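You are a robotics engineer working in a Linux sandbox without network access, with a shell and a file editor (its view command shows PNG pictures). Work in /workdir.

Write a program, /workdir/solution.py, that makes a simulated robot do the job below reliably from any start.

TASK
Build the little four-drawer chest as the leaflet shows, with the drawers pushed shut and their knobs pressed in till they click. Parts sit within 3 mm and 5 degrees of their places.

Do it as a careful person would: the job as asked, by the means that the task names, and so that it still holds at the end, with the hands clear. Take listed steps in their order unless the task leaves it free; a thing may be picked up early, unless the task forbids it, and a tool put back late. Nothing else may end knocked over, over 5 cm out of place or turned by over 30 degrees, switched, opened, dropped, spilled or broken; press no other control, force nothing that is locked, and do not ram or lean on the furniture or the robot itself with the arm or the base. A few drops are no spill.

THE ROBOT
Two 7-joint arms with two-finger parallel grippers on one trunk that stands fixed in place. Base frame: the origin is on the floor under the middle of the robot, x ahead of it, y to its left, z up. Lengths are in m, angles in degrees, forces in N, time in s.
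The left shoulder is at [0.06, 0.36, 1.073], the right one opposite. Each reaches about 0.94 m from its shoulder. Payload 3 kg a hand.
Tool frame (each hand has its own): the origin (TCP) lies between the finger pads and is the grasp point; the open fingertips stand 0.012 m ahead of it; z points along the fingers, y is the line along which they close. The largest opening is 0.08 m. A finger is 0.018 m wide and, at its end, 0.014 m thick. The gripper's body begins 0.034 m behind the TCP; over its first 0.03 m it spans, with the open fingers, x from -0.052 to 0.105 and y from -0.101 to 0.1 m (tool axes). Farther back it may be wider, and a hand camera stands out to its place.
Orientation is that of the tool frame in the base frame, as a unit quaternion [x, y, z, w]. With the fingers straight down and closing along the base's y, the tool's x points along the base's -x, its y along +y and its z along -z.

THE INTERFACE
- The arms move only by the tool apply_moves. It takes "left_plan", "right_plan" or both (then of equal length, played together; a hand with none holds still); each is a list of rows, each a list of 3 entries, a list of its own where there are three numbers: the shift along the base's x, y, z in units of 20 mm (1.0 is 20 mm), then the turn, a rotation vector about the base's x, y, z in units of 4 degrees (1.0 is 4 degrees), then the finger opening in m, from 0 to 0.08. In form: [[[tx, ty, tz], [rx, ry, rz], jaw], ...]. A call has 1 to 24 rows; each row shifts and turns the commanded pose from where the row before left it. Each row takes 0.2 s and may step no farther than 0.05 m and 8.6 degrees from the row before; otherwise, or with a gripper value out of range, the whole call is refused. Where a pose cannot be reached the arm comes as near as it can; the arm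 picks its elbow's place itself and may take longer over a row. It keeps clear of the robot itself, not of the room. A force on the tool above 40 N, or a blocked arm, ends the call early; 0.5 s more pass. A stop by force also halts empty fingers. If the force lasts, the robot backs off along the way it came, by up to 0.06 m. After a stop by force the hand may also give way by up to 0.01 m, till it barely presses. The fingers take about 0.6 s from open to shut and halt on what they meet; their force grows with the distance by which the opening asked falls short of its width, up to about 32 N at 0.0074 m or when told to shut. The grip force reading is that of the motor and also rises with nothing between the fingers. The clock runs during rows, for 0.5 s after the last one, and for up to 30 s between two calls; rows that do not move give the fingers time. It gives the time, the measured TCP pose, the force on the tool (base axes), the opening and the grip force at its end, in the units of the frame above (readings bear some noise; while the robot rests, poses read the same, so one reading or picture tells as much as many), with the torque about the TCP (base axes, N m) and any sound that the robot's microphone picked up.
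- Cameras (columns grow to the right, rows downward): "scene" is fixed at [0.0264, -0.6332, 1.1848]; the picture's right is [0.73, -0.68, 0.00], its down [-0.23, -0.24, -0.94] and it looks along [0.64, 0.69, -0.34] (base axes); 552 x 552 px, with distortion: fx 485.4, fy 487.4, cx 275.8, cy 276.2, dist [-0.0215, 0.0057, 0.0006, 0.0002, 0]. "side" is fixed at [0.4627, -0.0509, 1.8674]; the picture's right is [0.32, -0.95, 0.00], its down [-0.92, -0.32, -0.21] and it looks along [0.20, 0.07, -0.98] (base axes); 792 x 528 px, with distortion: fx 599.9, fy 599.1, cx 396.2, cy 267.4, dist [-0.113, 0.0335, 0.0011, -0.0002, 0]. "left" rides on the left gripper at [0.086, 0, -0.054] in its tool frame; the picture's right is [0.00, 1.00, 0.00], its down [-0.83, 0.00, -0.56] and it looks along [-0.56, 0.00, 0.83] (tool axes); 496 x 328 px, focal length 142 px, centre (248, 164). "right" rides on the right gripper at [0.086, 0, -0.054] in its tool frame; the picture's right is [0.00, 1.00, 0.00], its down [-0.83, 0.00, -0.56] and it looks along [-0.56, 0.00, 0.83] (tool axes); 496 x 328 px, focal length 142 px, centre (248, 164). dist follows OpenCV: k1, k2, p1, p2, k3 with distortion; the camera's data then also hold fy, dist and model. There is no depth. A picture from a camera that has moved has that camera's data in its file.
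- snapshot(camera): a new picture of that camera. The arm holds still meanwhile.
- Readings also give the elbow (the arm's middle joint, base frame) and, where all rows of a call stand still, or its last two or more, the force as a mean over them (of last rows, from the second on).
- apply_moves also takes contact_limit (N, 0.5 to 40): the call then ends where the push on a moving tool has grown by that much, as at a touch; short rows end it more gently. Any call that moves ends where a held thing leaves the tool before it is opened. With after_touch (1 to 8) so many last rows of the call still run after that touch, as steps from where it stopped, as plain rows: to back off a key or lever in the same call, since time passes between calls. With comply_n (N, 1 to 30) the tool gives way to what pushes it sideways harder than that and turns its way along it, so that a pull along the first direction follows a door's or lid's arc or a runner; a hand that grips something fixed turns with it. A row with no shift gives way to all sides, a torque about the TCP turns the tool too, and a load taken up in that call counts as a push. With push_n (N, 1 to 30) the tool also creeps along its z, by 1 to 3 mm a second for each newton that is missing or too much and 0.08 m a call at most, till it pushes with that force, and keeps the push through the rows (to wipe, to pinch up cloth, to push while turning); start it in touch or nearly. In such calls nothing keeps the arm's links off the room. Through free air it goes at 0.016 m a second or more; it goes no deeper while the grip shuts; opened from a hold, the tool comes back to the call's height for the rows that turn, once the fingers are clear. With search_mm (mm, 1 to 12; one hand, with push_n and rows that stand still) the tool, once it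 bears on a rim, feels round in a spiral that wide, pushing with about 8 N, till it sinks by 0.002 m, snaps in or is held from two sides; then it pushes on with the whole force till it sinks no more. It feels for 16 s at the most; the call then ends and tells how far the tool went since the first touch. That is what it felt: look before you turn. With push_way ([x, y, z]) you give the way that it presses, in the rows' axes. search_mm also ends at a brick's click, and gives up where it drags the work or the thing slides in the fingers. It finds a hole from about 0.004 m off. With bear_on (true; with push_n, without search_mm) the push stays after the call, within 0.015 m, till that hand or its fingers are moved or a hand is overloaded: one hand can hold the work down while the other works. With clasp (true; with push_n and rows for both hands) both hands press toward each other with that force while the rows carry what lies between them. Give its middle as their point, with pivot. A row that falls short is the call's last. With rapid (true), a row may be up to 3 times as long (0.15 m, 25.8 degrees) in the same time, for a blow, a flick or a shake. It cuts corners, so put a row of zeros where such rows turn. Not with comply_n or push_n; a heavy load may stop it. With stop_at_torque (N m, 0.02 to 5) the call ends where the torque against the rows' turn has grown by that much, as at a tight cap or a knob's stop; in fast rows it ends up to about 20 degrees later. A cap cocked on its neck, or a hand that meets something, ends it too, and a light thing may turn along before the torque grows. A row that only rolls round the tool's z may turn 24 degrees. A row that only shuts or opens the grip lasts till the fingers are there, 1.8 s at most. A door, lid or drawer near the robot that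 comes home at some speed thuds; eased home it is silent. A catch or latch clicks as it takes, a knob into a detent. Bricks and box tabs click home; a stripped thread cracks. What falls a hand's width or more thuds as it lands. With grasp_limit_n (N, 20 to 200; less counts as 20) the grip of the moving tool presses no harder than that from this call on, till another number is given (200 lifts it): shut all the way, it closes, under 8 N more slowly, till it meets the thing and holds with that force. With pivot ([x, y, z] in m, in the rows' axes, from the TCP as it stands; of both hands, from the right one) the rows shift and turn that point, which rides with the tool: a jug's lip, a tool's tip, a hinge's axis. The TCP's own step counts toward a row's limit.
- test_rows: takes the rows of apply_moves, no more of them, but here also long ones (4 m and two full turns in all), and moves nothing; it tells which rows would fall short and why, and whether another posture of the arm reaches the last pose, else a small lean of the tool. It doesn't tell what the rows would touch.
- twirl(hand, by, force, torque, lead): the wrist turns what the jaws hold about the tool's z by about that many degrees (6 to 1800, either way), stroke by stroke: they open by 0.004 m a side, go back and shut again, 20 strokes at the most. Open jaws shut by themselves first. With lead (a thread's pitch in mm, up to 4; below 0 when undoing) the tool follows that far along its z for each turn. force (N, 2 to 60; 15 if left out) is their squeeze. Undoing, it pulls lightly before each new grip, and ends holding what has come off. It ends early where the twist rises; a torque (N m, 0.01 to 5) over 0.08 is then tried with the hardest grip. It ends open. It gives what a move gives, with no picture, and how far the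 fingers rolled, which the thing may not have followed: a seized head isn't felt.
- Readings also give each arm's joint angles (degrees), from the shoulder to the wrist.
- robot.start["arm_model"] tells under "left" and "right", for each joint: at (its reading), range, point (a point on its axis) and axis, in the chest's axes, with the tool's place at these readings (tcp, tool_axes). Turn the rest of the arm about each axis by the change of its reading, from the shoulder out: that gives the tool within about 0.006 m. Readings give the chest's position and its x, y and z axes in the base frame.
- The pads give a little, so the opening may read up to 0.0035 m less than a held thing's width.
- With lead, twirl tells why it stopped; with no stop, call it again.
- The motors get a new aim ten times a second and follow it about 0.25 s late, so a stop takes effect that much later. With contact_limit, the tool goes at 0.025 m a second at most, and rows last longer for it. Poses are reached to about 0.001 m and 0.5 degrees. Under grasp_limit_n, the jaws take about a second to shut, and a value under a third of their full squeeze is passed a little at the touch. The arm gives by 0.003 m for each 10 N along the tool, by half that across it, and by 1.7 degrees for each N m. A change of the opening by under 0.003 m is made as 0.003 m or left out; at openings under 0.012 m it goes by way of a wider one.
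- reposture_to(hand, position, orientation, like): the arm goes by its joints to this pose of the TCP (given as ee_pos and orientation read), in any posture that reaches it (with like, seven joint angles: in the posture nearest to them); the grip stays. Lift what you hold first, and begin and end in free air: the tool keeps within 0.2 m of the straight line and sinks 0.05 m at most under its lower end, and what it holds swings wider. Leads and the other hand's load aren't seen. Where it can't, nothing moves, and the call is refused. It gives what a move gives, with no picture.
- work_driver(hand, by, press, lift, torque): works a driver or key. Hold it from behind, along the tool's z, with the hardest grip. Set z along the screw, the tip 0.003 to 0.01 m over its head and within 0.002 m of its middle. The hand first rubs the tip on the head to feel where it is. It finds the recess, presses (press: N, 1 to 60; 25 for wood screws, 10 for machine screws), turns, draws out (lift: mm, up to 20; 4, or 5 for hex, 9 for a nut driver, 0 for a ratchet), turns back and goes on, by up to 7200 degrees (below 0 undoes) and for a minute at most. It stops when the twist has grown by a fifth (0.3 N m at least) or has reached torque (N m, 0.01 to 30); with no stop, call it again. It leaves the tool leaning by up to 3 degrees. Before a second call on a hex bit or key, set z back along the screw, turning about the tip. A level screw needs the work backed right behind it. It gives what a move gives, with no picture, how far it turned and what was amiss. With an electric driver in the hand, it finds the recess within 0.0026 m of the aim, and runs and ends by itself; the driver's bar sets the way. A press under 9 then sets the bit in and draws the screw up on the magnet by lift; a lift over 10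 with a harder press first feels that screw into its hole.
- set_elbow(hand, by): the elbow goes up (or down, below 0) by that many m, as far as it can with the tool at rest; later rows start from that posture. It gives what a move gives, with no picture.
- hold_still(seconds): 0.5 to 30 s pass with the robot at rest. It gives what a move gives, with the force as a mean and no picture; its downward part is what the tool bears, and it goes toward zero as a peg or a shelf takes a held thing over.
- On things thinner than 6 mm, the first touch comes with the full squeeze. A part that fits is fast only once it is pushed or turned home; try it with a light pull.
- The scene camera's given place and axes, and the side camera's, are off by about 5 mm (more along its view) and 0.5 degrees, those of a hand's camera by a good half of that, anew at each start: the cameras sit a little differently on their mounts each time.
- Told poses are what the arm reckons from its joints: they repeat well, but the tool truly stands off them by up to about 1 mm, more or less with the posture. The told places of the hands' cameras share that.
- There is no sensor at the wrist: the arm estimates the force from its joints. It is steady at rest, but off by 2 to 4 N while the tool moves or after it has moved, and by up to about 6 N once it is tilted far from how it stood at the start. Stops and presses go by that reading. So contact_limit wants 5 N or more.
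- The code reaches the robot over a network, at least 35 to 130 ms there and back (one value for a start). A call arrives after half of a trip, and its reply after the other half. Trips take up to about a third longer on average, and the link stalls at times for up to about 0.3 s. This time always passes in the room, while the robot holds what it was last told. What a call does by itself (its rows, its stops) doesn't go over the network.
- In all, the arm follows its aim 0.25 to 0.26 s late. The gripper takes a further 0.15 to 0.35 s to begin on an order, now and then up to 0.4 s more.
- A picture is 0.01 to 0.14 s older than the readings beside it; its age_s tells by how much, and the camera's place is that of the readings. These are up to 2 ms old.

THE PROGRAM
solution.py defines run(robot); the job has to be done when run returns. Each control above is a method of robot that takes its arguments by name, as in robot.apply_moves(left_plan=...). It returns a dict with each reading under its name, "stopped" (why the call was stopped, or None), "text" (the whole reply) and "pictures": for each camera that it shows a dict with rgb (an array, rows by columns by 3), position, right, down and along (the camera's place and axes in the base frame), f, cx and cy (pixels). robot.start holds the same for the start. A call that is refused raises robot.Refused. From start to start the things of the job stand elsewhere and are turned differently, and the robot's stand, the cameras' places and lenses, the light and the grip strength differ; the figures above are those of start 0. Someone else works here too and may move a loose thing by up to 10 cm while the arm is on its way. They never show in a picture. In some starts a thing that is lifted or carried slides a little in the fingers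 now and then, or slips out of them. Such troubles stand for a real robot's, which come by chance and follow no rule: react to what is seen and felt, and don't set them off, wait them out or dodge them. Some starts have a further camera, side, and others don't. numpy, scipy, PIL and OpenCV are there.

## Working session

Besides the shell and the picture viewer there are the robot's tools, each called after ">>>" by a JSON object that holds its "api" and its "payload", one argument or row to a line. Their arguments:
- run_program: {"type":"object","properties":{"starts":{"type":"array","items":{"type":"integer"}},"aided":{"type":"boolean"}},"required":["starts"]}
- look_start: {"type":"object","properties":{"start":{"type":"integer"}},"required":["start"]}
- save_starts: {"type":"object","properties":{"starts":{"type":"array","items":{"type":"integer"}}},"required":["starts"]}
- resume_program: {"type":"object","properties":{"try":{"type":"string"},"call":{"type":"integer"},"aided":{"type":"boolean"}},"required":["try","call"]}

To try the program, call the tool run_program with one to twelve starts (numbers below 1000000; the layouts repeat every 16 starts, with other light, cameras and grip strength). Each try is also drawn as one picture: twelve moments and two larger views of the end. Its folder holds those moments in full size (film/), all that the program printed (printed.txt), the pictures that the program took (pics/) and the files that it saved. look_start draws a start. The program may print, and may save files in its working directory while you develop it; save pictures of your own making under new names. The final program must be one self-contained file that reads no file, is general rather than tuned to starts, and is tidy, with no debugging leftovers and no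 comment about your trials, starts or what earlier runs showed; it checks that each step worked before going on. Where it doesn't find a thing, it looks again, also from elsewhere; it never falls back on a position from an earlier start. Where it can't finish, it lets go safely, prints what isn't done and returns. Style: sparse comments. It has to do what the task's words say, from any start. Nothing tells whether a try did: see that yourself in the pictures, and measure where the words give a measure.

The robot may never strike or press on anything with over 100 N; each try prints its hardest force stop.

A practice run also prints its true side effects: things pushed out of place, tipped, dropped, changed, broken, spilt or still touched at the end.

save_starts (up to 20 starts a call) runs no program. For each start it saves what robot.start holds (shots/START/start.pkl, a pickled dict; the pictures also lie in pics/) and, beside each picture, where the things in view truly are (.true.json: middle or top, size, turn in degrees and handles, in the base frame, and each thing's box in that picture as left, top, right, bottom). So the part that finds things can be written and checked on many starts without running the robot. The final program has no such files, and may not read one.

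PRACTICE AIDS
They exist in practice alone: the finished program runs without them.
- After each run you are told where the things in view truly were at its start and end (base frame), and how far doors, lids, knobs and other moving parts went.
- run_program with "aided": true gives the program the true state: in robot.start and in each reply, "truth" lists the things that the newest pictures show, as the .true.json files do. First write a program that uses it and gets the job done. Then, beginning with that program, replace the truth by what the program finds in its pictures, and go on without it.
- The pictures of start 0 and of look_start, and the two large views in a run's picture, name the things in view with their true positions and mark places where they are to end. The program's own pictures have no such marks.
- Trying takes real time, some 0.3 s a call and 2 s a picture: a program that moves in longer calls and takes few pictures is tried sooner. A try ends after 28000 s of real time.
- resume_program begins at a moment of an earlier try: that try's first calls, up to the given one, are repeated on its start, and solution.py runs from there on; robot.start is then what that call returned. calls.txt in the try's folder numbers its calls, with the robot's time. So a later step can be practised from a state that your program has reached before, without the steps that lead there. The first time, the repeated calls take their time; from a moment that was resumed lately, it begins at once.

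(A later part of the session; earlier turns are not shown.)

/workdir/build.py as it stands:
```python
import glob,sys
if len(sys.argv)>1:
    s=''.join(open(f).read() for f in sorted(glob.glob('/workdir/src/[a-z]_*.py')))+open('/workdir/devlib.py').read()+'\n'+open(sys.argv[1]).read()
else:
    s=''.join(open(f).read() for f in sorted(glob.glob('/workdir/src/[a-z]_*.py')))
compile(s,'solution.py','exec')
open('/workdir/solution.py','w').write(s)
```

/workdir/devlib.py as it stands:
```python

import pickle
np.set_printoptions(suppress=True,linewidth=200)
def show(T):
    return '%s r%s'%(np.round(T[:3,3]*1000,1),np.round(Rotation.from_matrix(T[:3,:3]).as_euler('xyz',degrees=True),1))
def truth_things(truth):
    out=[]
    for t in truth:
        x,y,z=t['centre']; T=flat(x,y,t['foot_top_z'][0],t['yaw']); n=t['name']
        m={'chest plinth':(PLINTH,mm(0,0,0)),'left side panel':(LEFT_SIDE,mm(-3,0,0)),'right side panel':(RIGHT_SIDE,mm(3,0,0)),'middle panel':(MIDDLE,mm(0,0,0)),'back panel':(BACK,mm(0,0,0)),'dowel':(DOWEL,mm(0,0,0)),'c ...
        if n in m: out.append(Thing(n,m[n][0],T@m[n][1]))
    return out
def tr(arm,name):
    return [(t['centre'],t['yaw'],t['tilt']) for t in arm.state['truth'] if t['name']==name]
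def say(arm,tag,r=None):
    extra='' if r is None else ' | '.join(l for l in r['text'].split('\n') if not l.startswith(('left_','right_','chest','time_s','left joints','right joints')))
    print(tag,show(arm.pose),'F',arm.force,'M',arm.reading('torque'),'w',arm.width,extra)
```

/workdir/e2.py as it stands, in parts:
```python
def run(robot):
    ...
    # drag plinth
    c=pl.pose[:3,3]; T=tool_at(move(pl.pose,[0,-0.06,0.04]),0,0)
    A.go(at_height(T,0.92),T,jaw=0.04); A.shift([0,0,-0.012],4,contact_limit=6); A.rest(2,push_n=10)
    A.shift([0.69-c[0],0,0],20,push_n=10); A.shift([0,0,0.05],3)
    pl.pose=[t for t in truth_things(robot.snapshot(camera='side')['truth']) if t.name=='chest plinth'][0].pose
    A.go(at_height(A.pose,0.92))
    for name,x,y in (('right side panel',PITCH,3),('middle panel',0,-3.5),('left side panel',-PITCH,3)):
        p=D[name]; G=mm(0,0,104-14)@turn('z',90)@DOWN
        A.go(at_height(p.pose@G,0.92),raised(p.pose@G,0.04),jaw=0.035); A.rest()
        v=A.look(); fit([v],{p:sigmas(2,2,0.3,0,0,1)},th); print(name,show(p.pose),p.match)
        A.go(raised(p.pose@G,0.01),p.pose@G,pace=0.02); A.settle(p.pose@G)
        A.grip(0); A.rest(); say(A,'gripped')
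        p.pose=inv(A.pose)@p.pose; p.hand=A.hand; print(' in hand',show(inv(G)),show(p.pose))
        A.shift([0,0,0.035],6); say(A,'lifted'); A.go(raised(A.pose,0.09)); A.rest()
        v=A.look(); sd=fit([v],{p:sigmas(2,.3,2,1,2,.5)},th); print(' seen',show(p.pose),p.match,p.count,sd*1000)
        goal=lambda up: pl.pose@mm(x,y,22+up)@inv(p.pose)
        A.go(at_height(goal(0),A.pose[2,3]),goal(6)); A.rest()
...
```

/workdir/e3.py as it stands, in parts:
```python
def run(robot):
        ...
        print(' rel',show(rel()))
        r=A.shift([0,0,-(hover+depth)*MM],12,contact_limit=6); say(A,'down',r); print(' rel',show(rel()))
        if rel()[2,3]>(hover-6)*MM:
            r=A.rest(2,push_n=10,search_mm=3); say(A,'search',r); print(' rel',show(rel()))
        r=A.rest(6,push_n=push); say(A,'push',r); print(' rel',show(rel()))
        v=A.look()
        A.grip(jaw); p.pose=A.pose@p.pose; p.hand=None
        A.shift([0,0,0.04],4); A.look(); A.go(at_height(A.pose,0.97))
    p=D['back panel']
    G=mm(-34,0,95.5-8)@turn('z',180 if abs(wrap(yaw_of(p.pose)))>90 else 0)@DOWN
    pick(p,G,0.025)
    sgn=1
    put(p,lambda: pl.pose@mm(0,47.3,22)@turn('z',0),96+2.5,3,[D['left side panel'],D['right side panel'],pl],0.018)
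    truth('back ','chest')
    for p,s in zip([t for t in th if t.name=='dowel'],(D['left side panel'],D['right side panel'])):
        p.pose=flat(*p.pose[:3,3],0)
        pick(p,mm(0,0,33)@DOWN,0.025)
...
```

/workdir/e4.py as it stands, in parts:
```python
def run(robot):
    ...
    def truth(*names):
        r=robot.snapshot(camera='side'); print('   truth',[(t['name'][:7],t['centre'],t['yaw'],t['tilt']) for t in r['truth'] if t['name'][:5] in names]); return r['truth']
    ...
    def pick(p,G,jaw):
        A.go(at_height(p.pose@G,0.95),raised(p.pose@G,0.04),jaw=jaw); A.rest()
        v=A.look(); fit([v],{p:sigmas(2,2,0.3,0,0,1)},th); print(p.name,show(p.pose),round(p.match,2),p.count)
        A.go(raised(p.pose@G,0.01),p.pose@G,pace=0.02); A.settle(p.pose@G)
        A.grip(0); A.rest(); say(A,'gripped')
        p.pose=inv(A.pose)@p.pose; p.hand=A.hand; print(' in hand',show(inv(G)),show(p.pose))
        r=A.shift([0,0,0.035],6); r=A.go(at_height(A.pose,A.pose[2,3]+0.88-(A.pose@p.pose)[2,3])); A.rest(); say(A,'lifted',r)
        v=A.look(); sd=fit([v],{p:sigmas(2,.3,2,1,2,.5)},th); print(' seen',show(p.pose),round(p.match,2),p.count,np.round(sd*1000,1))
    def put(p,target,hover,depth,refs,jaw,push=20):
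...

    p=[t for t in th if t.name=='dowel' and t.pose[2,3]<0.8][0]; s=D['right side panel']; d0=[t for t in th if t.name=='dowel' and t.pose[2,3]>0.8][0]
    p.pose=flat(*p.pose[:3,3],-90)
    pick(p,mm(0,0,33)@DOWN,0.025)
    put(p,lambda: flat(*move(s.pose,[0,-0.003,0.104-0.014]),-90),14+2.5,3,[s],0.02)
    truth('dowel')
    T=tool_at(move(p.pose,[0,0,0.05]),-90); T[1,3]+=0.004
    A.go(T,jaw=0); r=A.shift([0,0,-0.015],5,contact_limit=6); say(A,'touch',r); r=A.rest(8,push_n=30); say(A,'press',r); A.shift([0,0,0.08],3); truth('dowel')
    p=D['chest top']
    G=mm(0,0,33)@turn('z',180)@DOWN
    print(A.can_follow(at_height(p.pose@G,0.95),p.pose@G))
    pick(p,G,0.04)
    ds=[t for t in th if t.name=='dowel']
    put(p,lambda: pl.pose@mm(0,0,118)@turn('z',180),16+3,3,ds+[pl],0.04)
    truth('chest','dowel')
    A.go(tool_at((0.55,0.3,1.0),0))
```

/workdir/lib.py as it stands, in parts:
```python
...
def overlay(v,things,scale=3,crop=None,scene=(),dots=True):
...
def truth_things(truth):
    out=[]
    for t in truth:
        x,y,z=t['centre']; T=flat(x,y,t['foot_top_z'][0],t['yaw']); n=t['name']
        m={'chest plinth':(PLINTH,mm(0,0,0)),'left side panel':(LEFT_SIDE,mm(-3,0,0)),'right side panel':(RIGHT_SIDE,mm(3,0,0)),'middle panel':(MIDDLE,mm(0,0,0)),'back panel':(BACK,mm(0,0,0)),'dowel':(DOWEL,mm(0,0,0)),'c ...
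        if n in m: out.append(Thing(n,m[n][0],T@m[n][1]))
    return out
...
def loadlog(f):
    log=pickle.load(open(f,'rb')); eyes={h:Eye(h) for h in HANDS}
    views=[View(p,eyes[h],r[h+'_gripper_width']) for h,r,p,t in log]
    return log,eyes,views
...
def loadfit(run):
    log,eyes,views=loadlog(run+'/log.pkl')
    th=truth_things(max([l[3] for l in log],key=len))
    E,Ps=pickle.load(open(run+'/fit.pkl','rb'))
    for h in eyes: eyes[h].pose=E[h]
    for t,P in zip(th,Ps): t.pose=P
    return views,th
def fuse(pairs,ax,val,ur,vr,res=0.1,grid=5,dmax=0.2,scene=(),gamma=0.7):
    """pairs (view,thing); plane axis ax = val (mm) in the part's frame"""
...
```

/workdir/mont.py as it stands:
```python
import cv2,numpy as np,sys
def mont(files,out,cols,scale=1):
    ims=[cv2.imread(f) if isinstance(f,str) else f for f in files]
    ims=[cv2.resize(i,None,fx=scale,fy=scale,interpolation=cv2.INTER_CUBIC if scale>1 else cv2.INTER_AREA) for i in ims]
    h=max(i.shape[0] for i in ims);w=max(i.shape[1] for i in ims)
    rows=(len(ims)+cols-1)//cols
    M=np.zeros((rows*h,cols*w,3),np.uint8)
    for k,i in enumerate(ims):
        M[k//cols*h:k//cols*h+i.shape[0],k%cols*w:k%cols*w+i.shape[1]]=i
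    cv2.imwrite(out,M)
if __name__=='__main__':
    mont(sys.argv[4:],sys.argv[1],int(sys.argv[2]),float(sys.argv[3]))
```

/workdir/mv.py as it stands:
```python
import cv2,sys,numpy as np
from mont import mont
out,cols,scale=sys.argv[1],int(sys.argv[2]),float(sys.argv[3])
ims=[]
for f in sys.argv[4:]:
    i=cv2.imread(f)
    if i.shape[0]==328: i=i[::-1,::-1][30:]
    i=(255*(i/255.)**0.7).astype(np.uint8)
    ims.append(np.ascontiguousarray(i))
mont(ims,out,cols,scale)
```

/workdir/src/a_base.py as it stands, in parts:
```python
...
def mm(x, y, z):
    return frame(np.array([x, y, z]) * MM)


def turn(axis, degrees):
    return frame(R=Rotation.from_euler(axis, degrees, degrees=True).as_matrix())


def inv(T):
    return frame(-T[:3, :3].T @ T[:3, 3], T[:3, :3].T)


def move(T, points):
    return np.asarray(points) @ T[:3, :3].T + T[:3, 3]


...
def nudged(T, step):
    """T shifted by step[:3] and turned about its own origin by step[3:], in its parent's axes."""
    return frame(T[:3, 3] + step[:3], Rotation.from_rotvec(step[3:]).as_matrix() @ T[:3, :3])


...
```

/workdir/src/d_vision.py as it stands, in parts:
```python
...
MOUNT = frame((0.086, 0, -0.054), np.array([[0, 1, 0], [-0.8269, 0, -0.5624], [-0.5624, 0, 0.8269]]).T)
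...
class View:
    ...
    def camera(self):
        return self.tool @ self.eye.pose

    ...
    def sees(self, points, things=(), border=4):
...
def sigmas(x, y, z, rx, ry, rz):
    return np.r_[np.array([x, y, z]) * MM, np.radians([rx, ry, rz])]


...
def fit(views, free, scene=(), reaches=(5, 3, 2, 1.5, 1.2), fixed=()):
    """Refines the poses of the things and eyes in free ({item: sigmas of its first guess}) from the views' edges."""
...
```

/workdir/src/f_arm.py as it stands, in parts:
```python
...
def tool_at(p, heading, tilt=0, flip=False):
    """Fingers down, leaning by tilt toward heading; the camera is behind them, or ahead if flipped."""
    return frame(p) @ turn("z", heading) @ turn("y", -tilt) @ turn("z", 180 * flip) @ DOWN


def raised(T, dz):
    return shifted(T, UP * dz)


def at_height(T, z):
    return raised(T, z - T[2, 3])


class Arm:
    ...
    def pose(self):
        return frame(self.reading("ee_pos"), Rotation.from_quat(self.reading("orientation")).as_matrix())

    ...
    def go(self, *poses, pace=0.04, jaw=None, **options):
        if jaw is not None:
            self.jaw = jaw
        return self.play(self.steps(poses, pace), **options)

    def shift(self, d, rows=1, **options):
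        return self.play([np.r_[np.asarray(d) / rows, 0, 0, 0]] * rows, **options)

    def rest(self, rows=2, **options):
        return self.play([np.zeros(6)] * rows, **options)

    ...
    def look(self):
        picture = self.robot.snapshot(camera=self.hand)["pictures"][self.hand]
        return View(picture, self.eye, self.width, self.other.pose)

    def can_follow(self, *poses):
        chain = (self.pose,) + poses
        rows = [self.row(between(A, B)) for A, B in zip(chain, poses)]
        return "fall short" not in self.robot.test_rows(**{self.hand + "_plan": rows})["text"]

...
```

View /workdir/v/a.png

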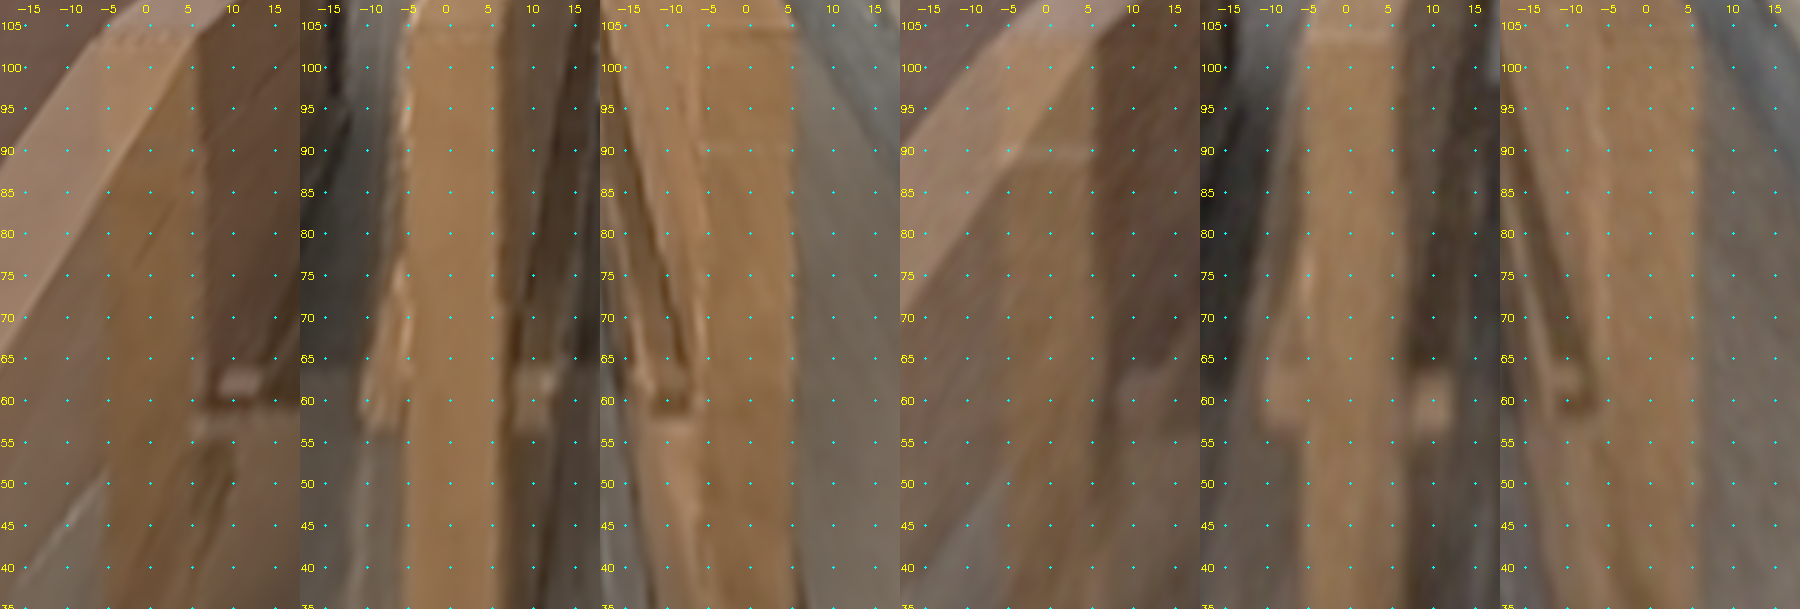

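```bash
cd /workdir; python3 - <<'E'
s=open('/workdir/e3.py').read()
i=s.index("    p=D['back panel']")
s=s[:i]+'''
    p=D['chest top']
    G=mm(0,0,33)@tool_at((0,0,0),180,20)
    print(A.can_follow(at_height(p.pose@G,0.92),p.pose@G))
    pick(p,G,0.04)
    ds=[t for t in th if t.name=='dowel']
    put(p,lambda: pl.pose@mm(0,0,118)@turn('z',180),16+3,3,ds+[pl],0.04)
    truth('chest','dowel')
    log=[]
    for d,h,t in (((0,-0.11,0.06),90,10),((0.034,-0.10,0.06),90,20),((-0.034,-0.09,0.09),90,20),((-0.08,-0.12,0.08),60,10)):
        T=pl.pose@tool_at(d,h,t)
        if not log: A.go(tool_at((0.55,0.1,0.98),0),at_height(T,0.95))
        A.go(T,contact_limit=10 if not log else 20); A.rest(); r=robot.snapshot(camera='left'); log.append(('left',{k:v for k,v in A.state.items() if k!='pictures'},r['pictures']['left'],r['truth']))
    pickle.dump(log,open('log.pkl','wb'))
    A.go(raised(A.pose,0.15),tool_at((0.55,0.35,1.0),0))
'''
s=s.replace("at_height(p.pose@G,0.95)","at_height(p.pose@G,0.92)")
open('/workdir/e4.py','w').write(s)
E
python3 build.py e4.py
```

```text
(no output)
```

>>> {"api": "resume_program", "payload": {
  "try": "011_start7",
  "call": 244,
  "aided": true
}}

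```text
start 7: the program crashed; ended at 318 s after 18 calls; force stops 0; side effects: none; picture: runs/012_start7/film.png
truly, at the start (base frame, m): chest plinth middle [0.825, 0.044, 0.751], turned -88.0 degrees; left side panel middle [0.68, 0.422, 0.801], turned -90.0 degrees; right side panel middle [0.68, 0.298, 0.801], turned -90.0 degrees; middle panel middle [0.677, 0.36, 0.801], turned -90.0 degrees; back panel middle [0.692, 0.22, 0.797], turned 0.0 degrees; dowel middle [0.774, 0.16, 0.755], turned 43.0 degrees; dowel middle [0.686, 0.199, 0.764], turned -132.0 degrees; chest top middle [0.872, 0.327, 0.768], turned 174.0 degrees; small drawer middle [0.832, -0.121, 0.771], turned -90.0 degrees; small drawer middle [0.832, -0.194, 0.771], turned -90.0 degrees; small drawer middle [0.832, -0.267, 0.771], turned -90.0 degrees; small drawer middle [0.832, -0.34, 0.771], turned -90.0 degrees; drawer knob middle [0.706, -0.12, 0.758], turned -90.0 degrees; drawer knob middle [0.706, -0.193, 0.758], turned -90.0 degrees; drawer knob middle [0.706, -0.266, 0.758], turned -90.0 degrees; drawer knob middle [0.706, -0.339, 0.758], turned -90.0 degrees
truly, at the end (base frame, m): chest plinth middle [0.694, 0.046, 0.751], turned -88.0 degrees; left side panel middle [0.695, 0.11, 0.806], turned -88.0 degrees; right side panel middle [0.7, -0.019, 0.806], turned -88.0 degrees; middle panel middle [0.691, 0.045, 0.806], turned -88.0 degrees; back panel middle [0.741, 0.047, 0.81], turned -88.0 degrees; dowel middle [0.692, 0.112, 0.859], turned 38.0 degrees; dowel middle [0.697, -0.022, 0.859], turned -127.0 degrees; chest top middle [0.872, 0.327, 0.768], turned 173.0 degrees; small drawer middle [0.832, -0.121, 0.771], turned -90.0 degrees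; small drawer middle [0.832, -0.194, 0.771], turned -90.0 degrees; small drawer middle [0.832, -0.267, 0.771], turned -90.0 degrees; small drawer middle [0.832, -0.34, 0.771], turned -90.0 degrees; drawer knob middle [0.706, -0.12, 0.758], turned -90.0 degrees; drawer knob middle [0.706, -0.193, 0.758], turned -90.0 degrees; drawer knob middle [0.706, -0.266, 0.758], turned -90.0 degrees; drawer knob middle [0.706, -0.339, 0.758], turned -90.0 degrees
   truth [('chest p', [0.694, 0.046, 0.751], -88.0, 0), ('left si', [0.695, 0.11, 0.806], -88.0, 0), ('right s', [0.7, -0.019, 0.806], -88.0, 0), ('middle ', [0.691, 0.045, 0.806], -88.0, 0), ('back pa', [0.741, 0.047, 0.81], -88.0, 0), ('dowel', [0.692, 0.112, 0.859], 38.0, 0), ('dowel', [0.697, -0.022, 0.859], -127.0, 0), ('chest t', [0.872, 0.327, 0.768], 174.0, 0)]
True
chest top [872.2 326.7 750.8] r[  0.   -0.  173.6] 0.72 461
gripped [872.1 326.7 783.2] r[-179.9   20.1  173.4] F [-0.6 -0.7 -0.3] M [ 0.03 -0.06  0.  ] w 0.0139 
 in hand [11.3  0.  31. ] r[180.  20.   0.] [11.1  0.1 30.5] r[179.8  20.1  -0.3]
lifted [872.8 326.2 912.6] r[180.   20.1 173.4] F [ 0.2  0.3 -0.4] M [-0.11  0.02 -0.14] w 0.0 stops so far: 6, the hardest at 56 N
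 seen [10.5 -0.  29.5] r[179.8  19.2  -0.3] 0.2 388 [[0.1 0.2 0.2 3.4 2.7 2.7]]
over [693.5  46.4 927.8] r[-179.9   19.4   91.7] F [-0.8  0.  -0.6] M [ 0.01 -0.05  0.03] w 0.0 stops so far: 6, the hardest at 56 N
Traceback (most recent call last):
  File "solution.py", line 583, in run
    put(p,lambda: pl.pose@mm(0,0,118)@turn('z',180),16+3,3,ds+[pl],0.04)
    ~~~^^^^^^^^^^^^^^^^^^^^^^^^^^^^^^^^^^^^^^^^^^^^^^^^^^^^^^^^^^^^^^^^^
  File "solution.py", line 560, in put
    if A.width<0.002: raise Trouble('lost')
                      ^^^^^^^^^^^^^^^^^^^^^
<run_path>.Trouble: lost
```

```bash
cd /workdir; tail -20 runs/012_start7/calls.txt | tr '\n' ';'; ls runs/012_start7/pics; python3 mv.py v/a.png 2 2 runs/012_start7/pics/*_left.png
```

```text
243 294.9 s apply_moves;244 295.0 s snapshot;245 298.4 s apply_moves;246 298.4 s snapshot;247 298.4 s test_rows;248 302.4 s apply_moves;249 303.3 s apply_moves;250 303.4 s snapshot;251 304.9 s apply_moves;252 305.9 s apply_moves;253 306.8 s apply_moves;254 307.8 s apply_moves;255 308.7 s apply_moves;256 309.9 s apply_moves;257 310.8 s apply_moves;258 312.6 s apply_moves;259 314.2 s apply_moves;260 315.1 s apply_moves;261 315.1 s snapshot;262 318.3 s apply_moves;281_side.json
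281_side.png
283_side.json
283_side.png
287_left.json
287_left.png
299_left.json
299_left.png
```

View /workdir/v/a.png

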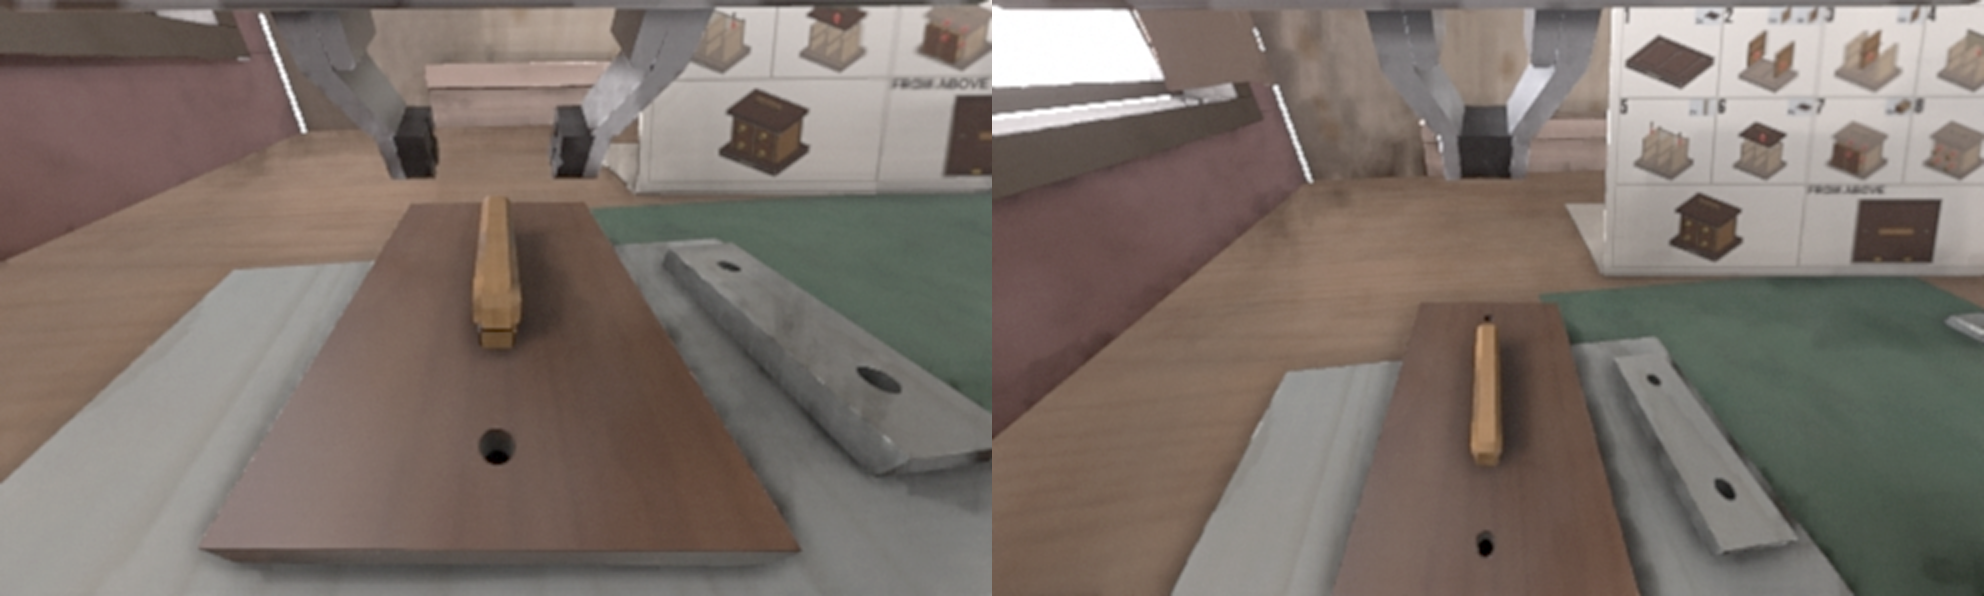

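```bash
cd /workdir; cat >> devlib.py <<'E'
_call=Arm.call
def _traced(self,control,**a):
    r=_call(self,control,**a)
    extra=' | '.join(l for l in r['text'].split('\n') if not l.startswith(('left_','right_','chest','time_s','left joints','right joints','stops so far')))
    opts={k:v for k,v in a.items() if not k.endswith('_plan') and k not in('like','orientation','position')}
    n=len(a.get(self.hand+'_plan',[]))
    with open('trace.txt','a') as f: f.write('%.1f %s %s n%d %s %s F%s w%.4f %s\n'%(r['time_s'],self.hand[0],control[:5],n,opts or '',show(self.pose),self.force,self.width,extra[:200]))
    return r
Arm.call=_traced
E
python3 - <<'E'
s=open('/workdir/e4.py').read()
s=s.replace("r=A.shift([0,0,0.035],6);","[A.shift([0,0,0.005],2) for k in range(3)]; A.look(); r=A.shift([0,0,0.02],6);")
open('/workdir/e4.py','w').write(s)
E
python3 build.py e4.py
```

```text
(no output)
```

>>> {"api": "resume_program", "payload": {
  "try": "011_start7",
  "call": 244,
  "aided": true
}}

```text
start 7: the program ran to its end; ended at 371 s after 60 calls; force stops 0; side effects: none; picture: runs/013_start7/film.png
truly, at the start (base frame, m): chest plinth middle [0.825, 0.044, 0.751], turned -88.0 degrees; left side panel middle [0.68, 0.422, 0.801], turned -90.0 degrees; right side panel middle [0.68, 0.298, 0.801], turned -90.0 degrees; middle panel middle [0.677, 0.36, 0.801], turned -90.0 degrees; back panel middle [0.692, 0.22, 0.797], turned 0.0 degrees; dowel middle [0.774, 0.16, 0.755], turned 43.0 degrees; dowel middle [0.686, 0.199, 0.764], turned -132.0 degrees; chest top middle [0.872, 0.327, 0.768], turned 174.0 degrees; small drawer middle [0.832, -0.121, 0.771], turned -90.0 degrees; small drawer middle [0.832, -0.194, 0.771], turned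 -90.0 degrees; small drawer middle [0.832, -0.267, 0.771], turned -90.0 degrees; small drawer middle [0.832, -0.34, 0.771], turned -90.0 degrees; drawer knob middle [0.706, -0.12, 0.758], turned -90.0 degrees; drawer knob middle [0.706, -0.193, 0.758], turned -90.0 degrees; drawer knob middle [0.706, -0.266, 0.758], turned -90.0 degrees; drawer knob middle [0.706, -0.339, 0.758], turned -90.0 degrees
truly, at the end (base frame, m): chest plinth middle [0.694, 0.045, 0.751], turned -88.0 degrees; left side panel middle [0.695, 0.11, 0.806], turned -88.0 degrees; right side panel middle [0.7, -0.019, 0.806], turned -88.0 degrees; middle panel middle [0.691, 0.045, 0.806], turned -88.0 degrees; back panel middle [0.742, 0.047, 0.81], turned -88.0 degrees; chest top middle [0.695, 0.045, 0.877], turned 92.0 degrees; small drawer middle [0.832, -0.121, 0.771], turned -90.0 degrees; small drawer middle [0.832, -0.194, 0.771], turned -90.0 degrees; small drawer middle [0.832, -0.267, 0.771], turned -90.0 degrees; small drawer middle [0.832, -0.34, 0.771], turned -90.0 degrees; drawer knob middle [0.706, -0.12, 0.758], turned -90.0 degrees; drawer knob middle [0.706, -0.193, 0.758], turned -90.0 degrees; drawer knob middle [0.706, -0.266, 0.758], turned -90.0 degrees; drawer knob middle [0.706, -0.339, 0.758], turned -90.0 degrees; panel rack middle [0.762, 0.325, 0.758], turned -90.0 degrees; oak sample middle [0.665, 0.425, 0.628], turned -88.0 degrees
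   truth [('chest p', [0.694, 0.046, 0.751], -88.0, 0), ('left si', [0.695, 0.11, 0.806], -88.0, 0), ('right s', [0.7, -0.019, 0.806], -88.0, 0), ('middle ', [0.691, 0.045, 0.806], -88.0, 0), ('back pa', [0.741, 0.047, 0.81], -88.0, 0), ('dowel', [0.692, 0.112, 0.859], 38.0, 0), ('dowel', [0.697, -0.022, 0.859], -127.0, 0), ('chest t', [0.872, 0.327, 0.768], 174.0, 0)]
True
chest top [872.2 326.7 750.9] r[  0.   -0.  173.9] 0.69 463
gripped [872.6 327.  784.2] r[-179.5   19.9  174.3] F [ 0.9 -1.2  0.3] M [0.13 0.23 0.06] w 0.0138 
 in hand [11.3  0.  31. ] r[180.  20.   0.] [11.6 -0.1 31.2] r[179.6  19.9   0.2]
lifted [872.4 327.  912.9] r[-179.9   19.7  174.1] F [-1.7 -0.3 -2.2] M [-0.09  0.01 -0.07] w 0.0138 stops so far: 6, the hardest at 56 N
 seen [11.5  0.3 30.3] r[179.6  19.8   0.1] 0.73 431 [[0.  0.1 0.1 1.1 1.2 0.5]]
over [693.7  45.3 930.5] r[-179.4   19.7   92.7] F [-1.2  0.2 -3.3] M [-0.14  0.08  0.01] w 0.0138 stops so far: 6, the hardest at 56 N
 seen [11.4  0.2 30.4] r[179.9  19.9   0.3] 0.67 [('[692. 112. 844.] r[ 0.  0. 38.]', 0.0), ('[697. -22. 844.] r[   0.    0. -127.]', 0.0), ('[694.1  45.9 739.8] r[ -0.  -0. -88.]', np.float64(0.97))]
 seen [11.4  0.1 30.4] r[179.9  19.9   0.3] 0.71 [('[692. 112. 844.] r[ 0.  0. 38.]', 0.0), ('[697. -22. 844.] r[   0.    0. -127.]', 0.0), ('[694.3  45.8 739.8] r[ -0.  -0. -88.]', np.float64(1.0))]
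 rel [-0.3 -0.3 18.9] r[ 0.1 -0.   0.3]
down [694.4  45.3 892.8] r[-179.8   19.8   92.6] F [-1.6  0.8  0.9] M [ 0.06 -0.13 -0.04] w 0.0138 stops so far: 6, the hardest at 56 N | stopped in row 12 (left hand): the force on the tool changed by as much as was asked; the commanded pose now lies on the row's line, as far along as the tool got
 rel [-0.1 -0.   2.6] r[ 0.  -0.1  0.3]
push [695.2  42.2 893.3] r[179.9  19.9  92.4] F [-5.4  2.9 16.1] M [-0.11 -0.04 -0.19] w 0.0138 stops so far: 6, the hardest at 56 N
 rel [-3.2 -0.9  3.1] r[-0.3 -0.   0.2]
   truth [('chest p', [0.694, 0.045, 0.751], -88.0, 0), ('dowel', [0.692, 0.112, 0.859], 36.0, 1), ('dowel', [0.697, -0.023, 0.859], -122.0, 1), ('chest t', [0.695, 0.045, 0.877], 92.0, 0)]
```

```bash
cd /workdir; cat > t7.py <<'E'
from lib import *
log,eyes,views=loadlog('runs/013_start7/log.pkl')
eyes['left'].pose=nudged(MOUNT,np.array([-0.156,-1.237,1.716,-4.64,-2.32,-1.62])*1e-3)
th=truth_things(max([l[3] for l in log],key=len)); D={t.name:t for t in th}
pl=D['chest plinth']
fit(views,{pl:sigmas(2,2,1,0,0,1)},th); print(show(pl.pose),pl.match)
ims=[fuse([(v,pl)],1,y,(-95,95),(0,165),res=0.2,grid=10,dmax=0.3) for v,y in ((views[0],-50),(views[2],-50),(views[0],-60),(views[2],-60))]
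cv2.imwrite('v/a.png',np.vstack([np.hstack(ims[:2]),np.hstack(ims[2:])]))
E
python3 t7.py; python3 mv.py v/b.png 2 2 $(ls runs/013_start7/pics/*_left.png | tail -4)
```

```text
[695.21  45.36 739.72] r[  0.     0.   -88.25] 0.689601250977326
```

View /workdir/v/b.png

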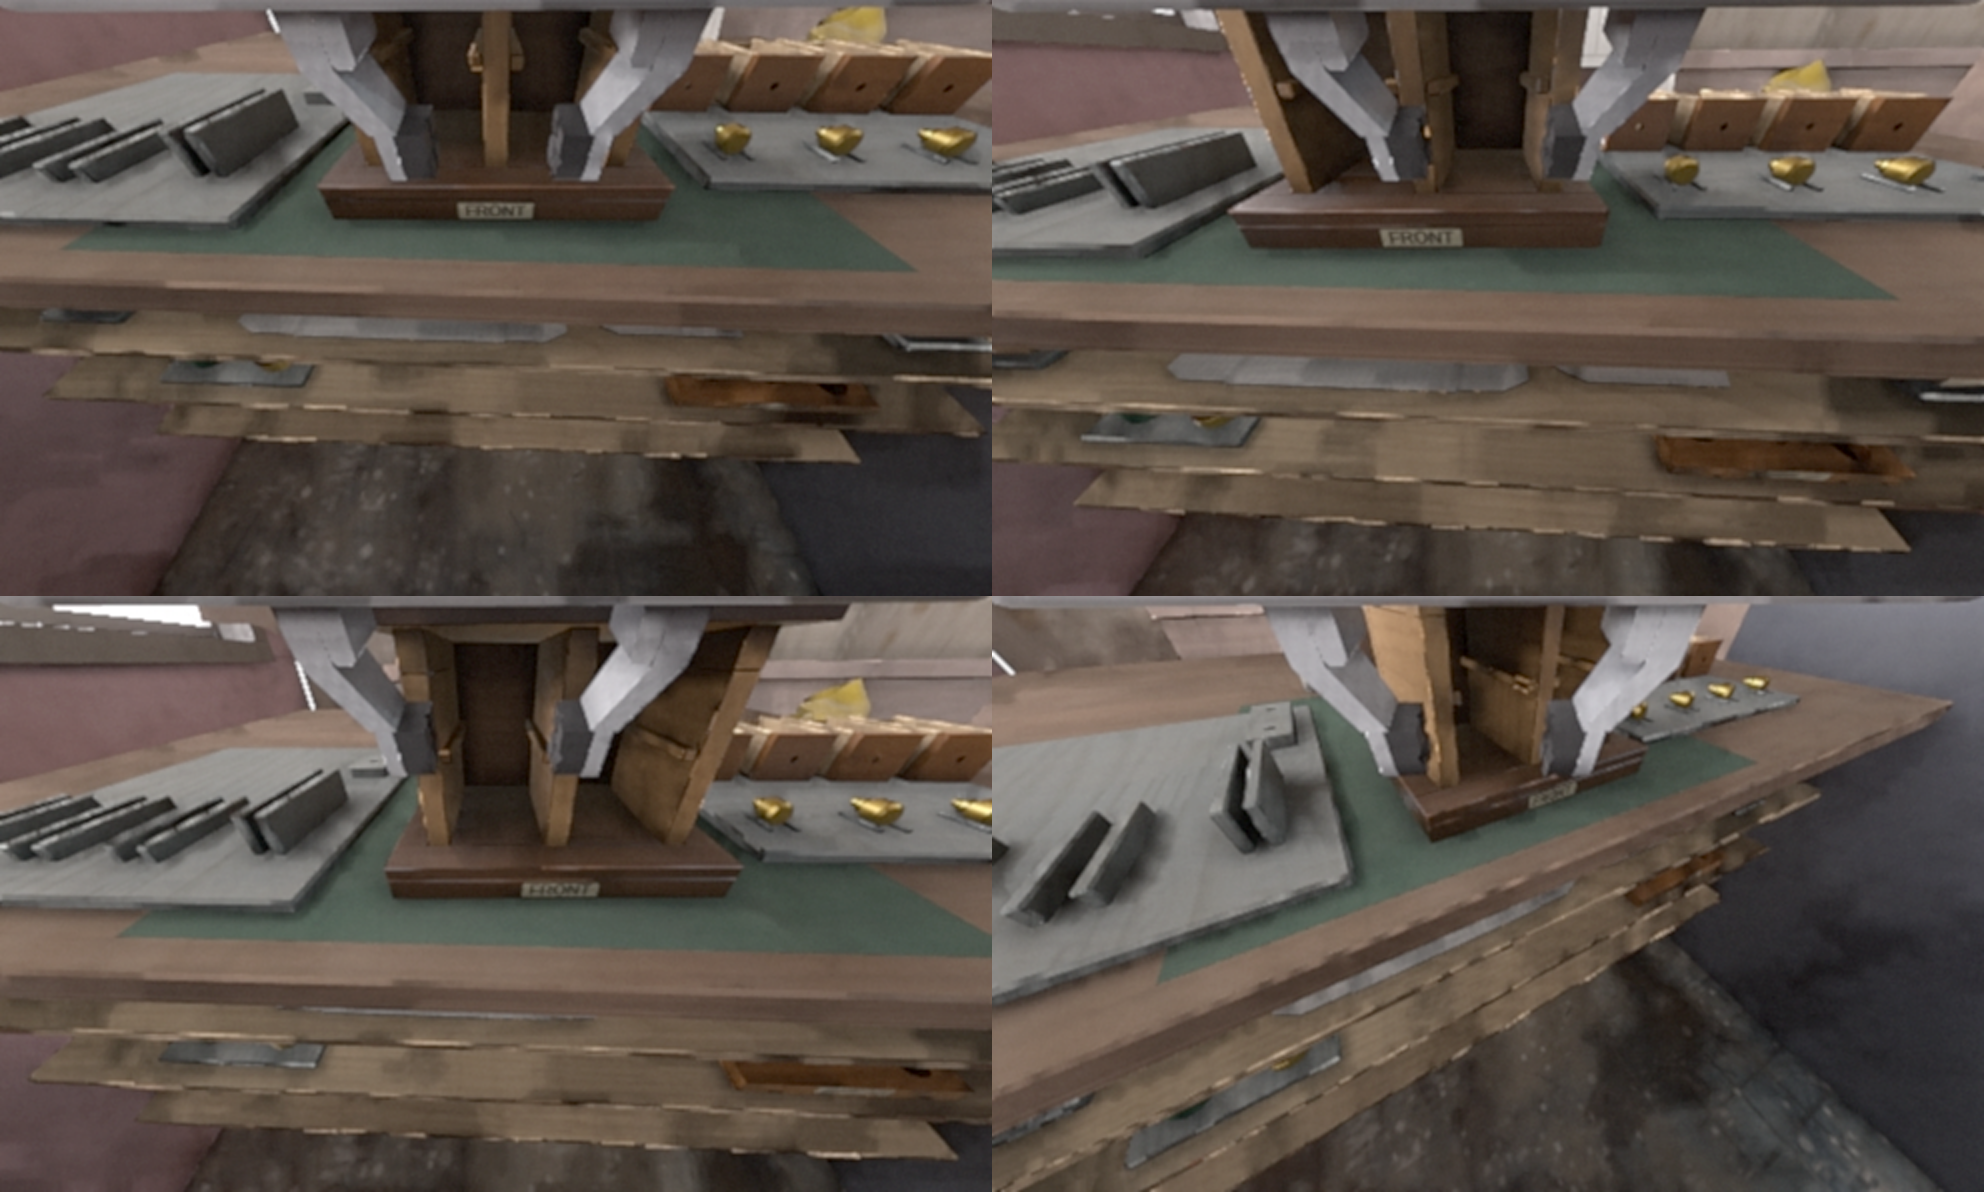

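View /workdir/v/a.png

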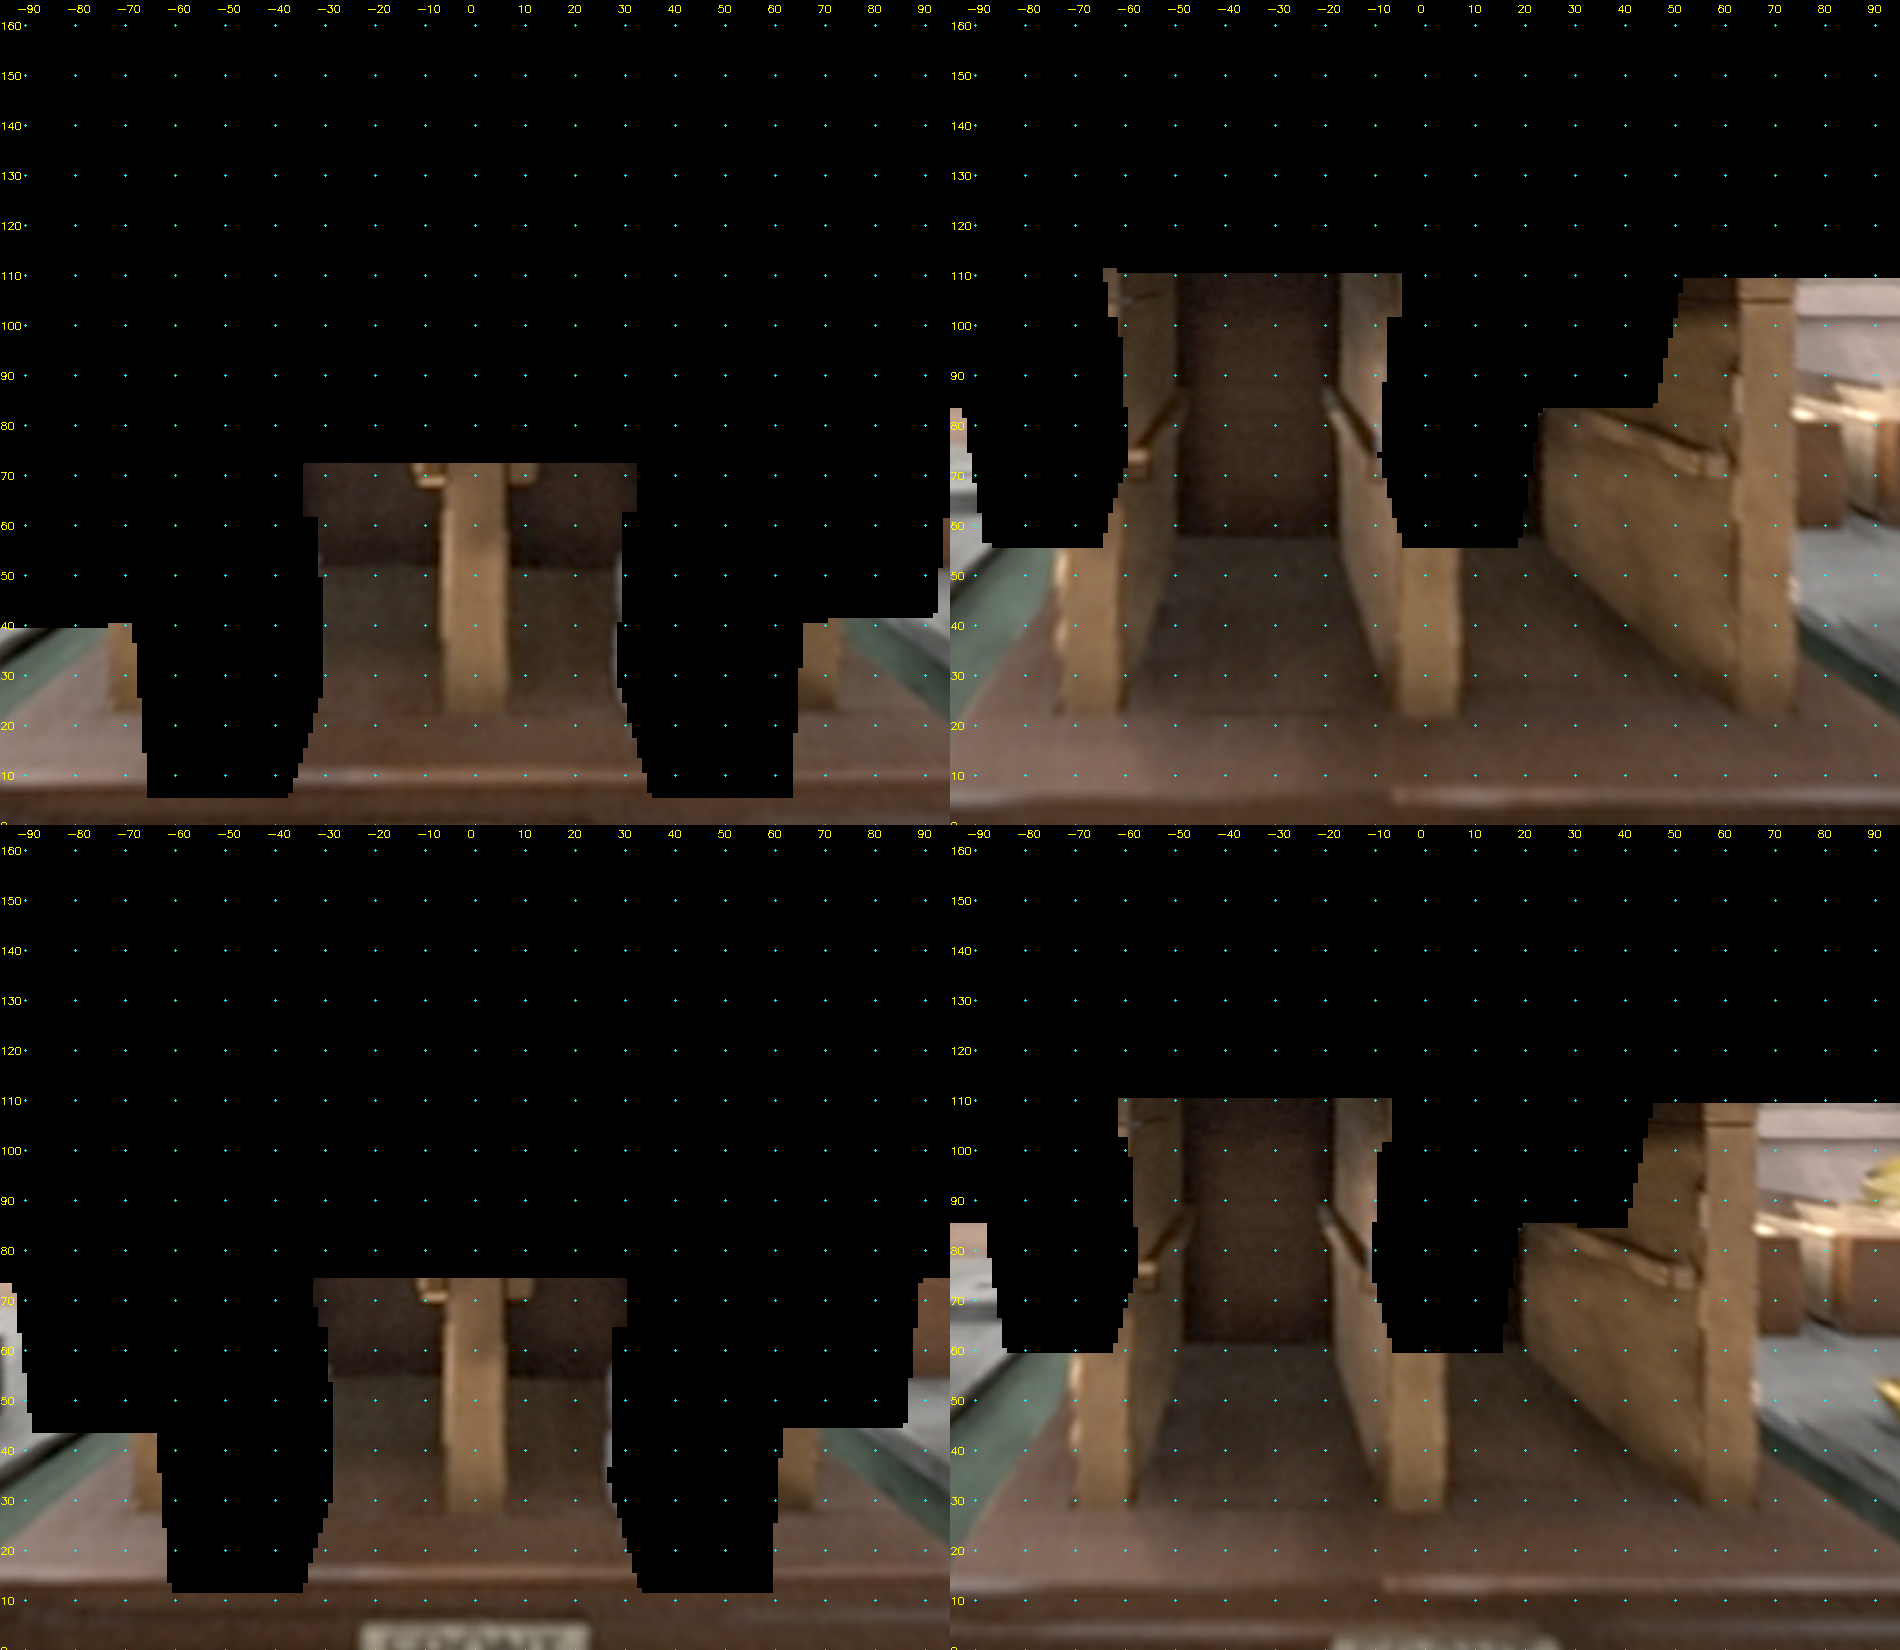

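```bash
cd /workdir; cat > t8.py <<'E'
from lib import *
rows=[]
for run in ('runs/007_start4','runs/007_start14'):
    views,th=loadfit(run); D={t.name:t for t in th}; tp=D['chest top']; print(show(tp.pose))
    sg=-1 if tp.pose[0,1]>0 else 1
    near=sorted(views,key=lambda v:np.linalg.norm(v.camera[:3,3]-tp.pose[:3,3]))
    near=[v for v in near if v.sees(move(tp.pose,[[0,0,0.04]]),[t for t in th if t is not tp])[0]][:3]
    print([np.round(move(inv(tp.pose),v.camera[:3,3]),2) for v in near])
    ims=[overlay(v,[tp],5,'auto',th) for v in near]
    rows+=ims
mont(rows,'v/a.png',3,1)
E
python3 t8.py
```

```text
[797.44 301.26 749.83] r[  0.     0.   -89.27]
[array([ 0.01, -0.14,  0.23]), array([-0.03, -0.2 ,  0.21]), array([ 0.09, -0.2 ,  0.21])]
[782.75 306.65 749.83] r[-0.  -0.  89.1]
[array([0.  , 0.12, 0.22]), array([0.03, 0.18, 0.2 ]), array([-0.08,  0.18,  0.2 ])]
```

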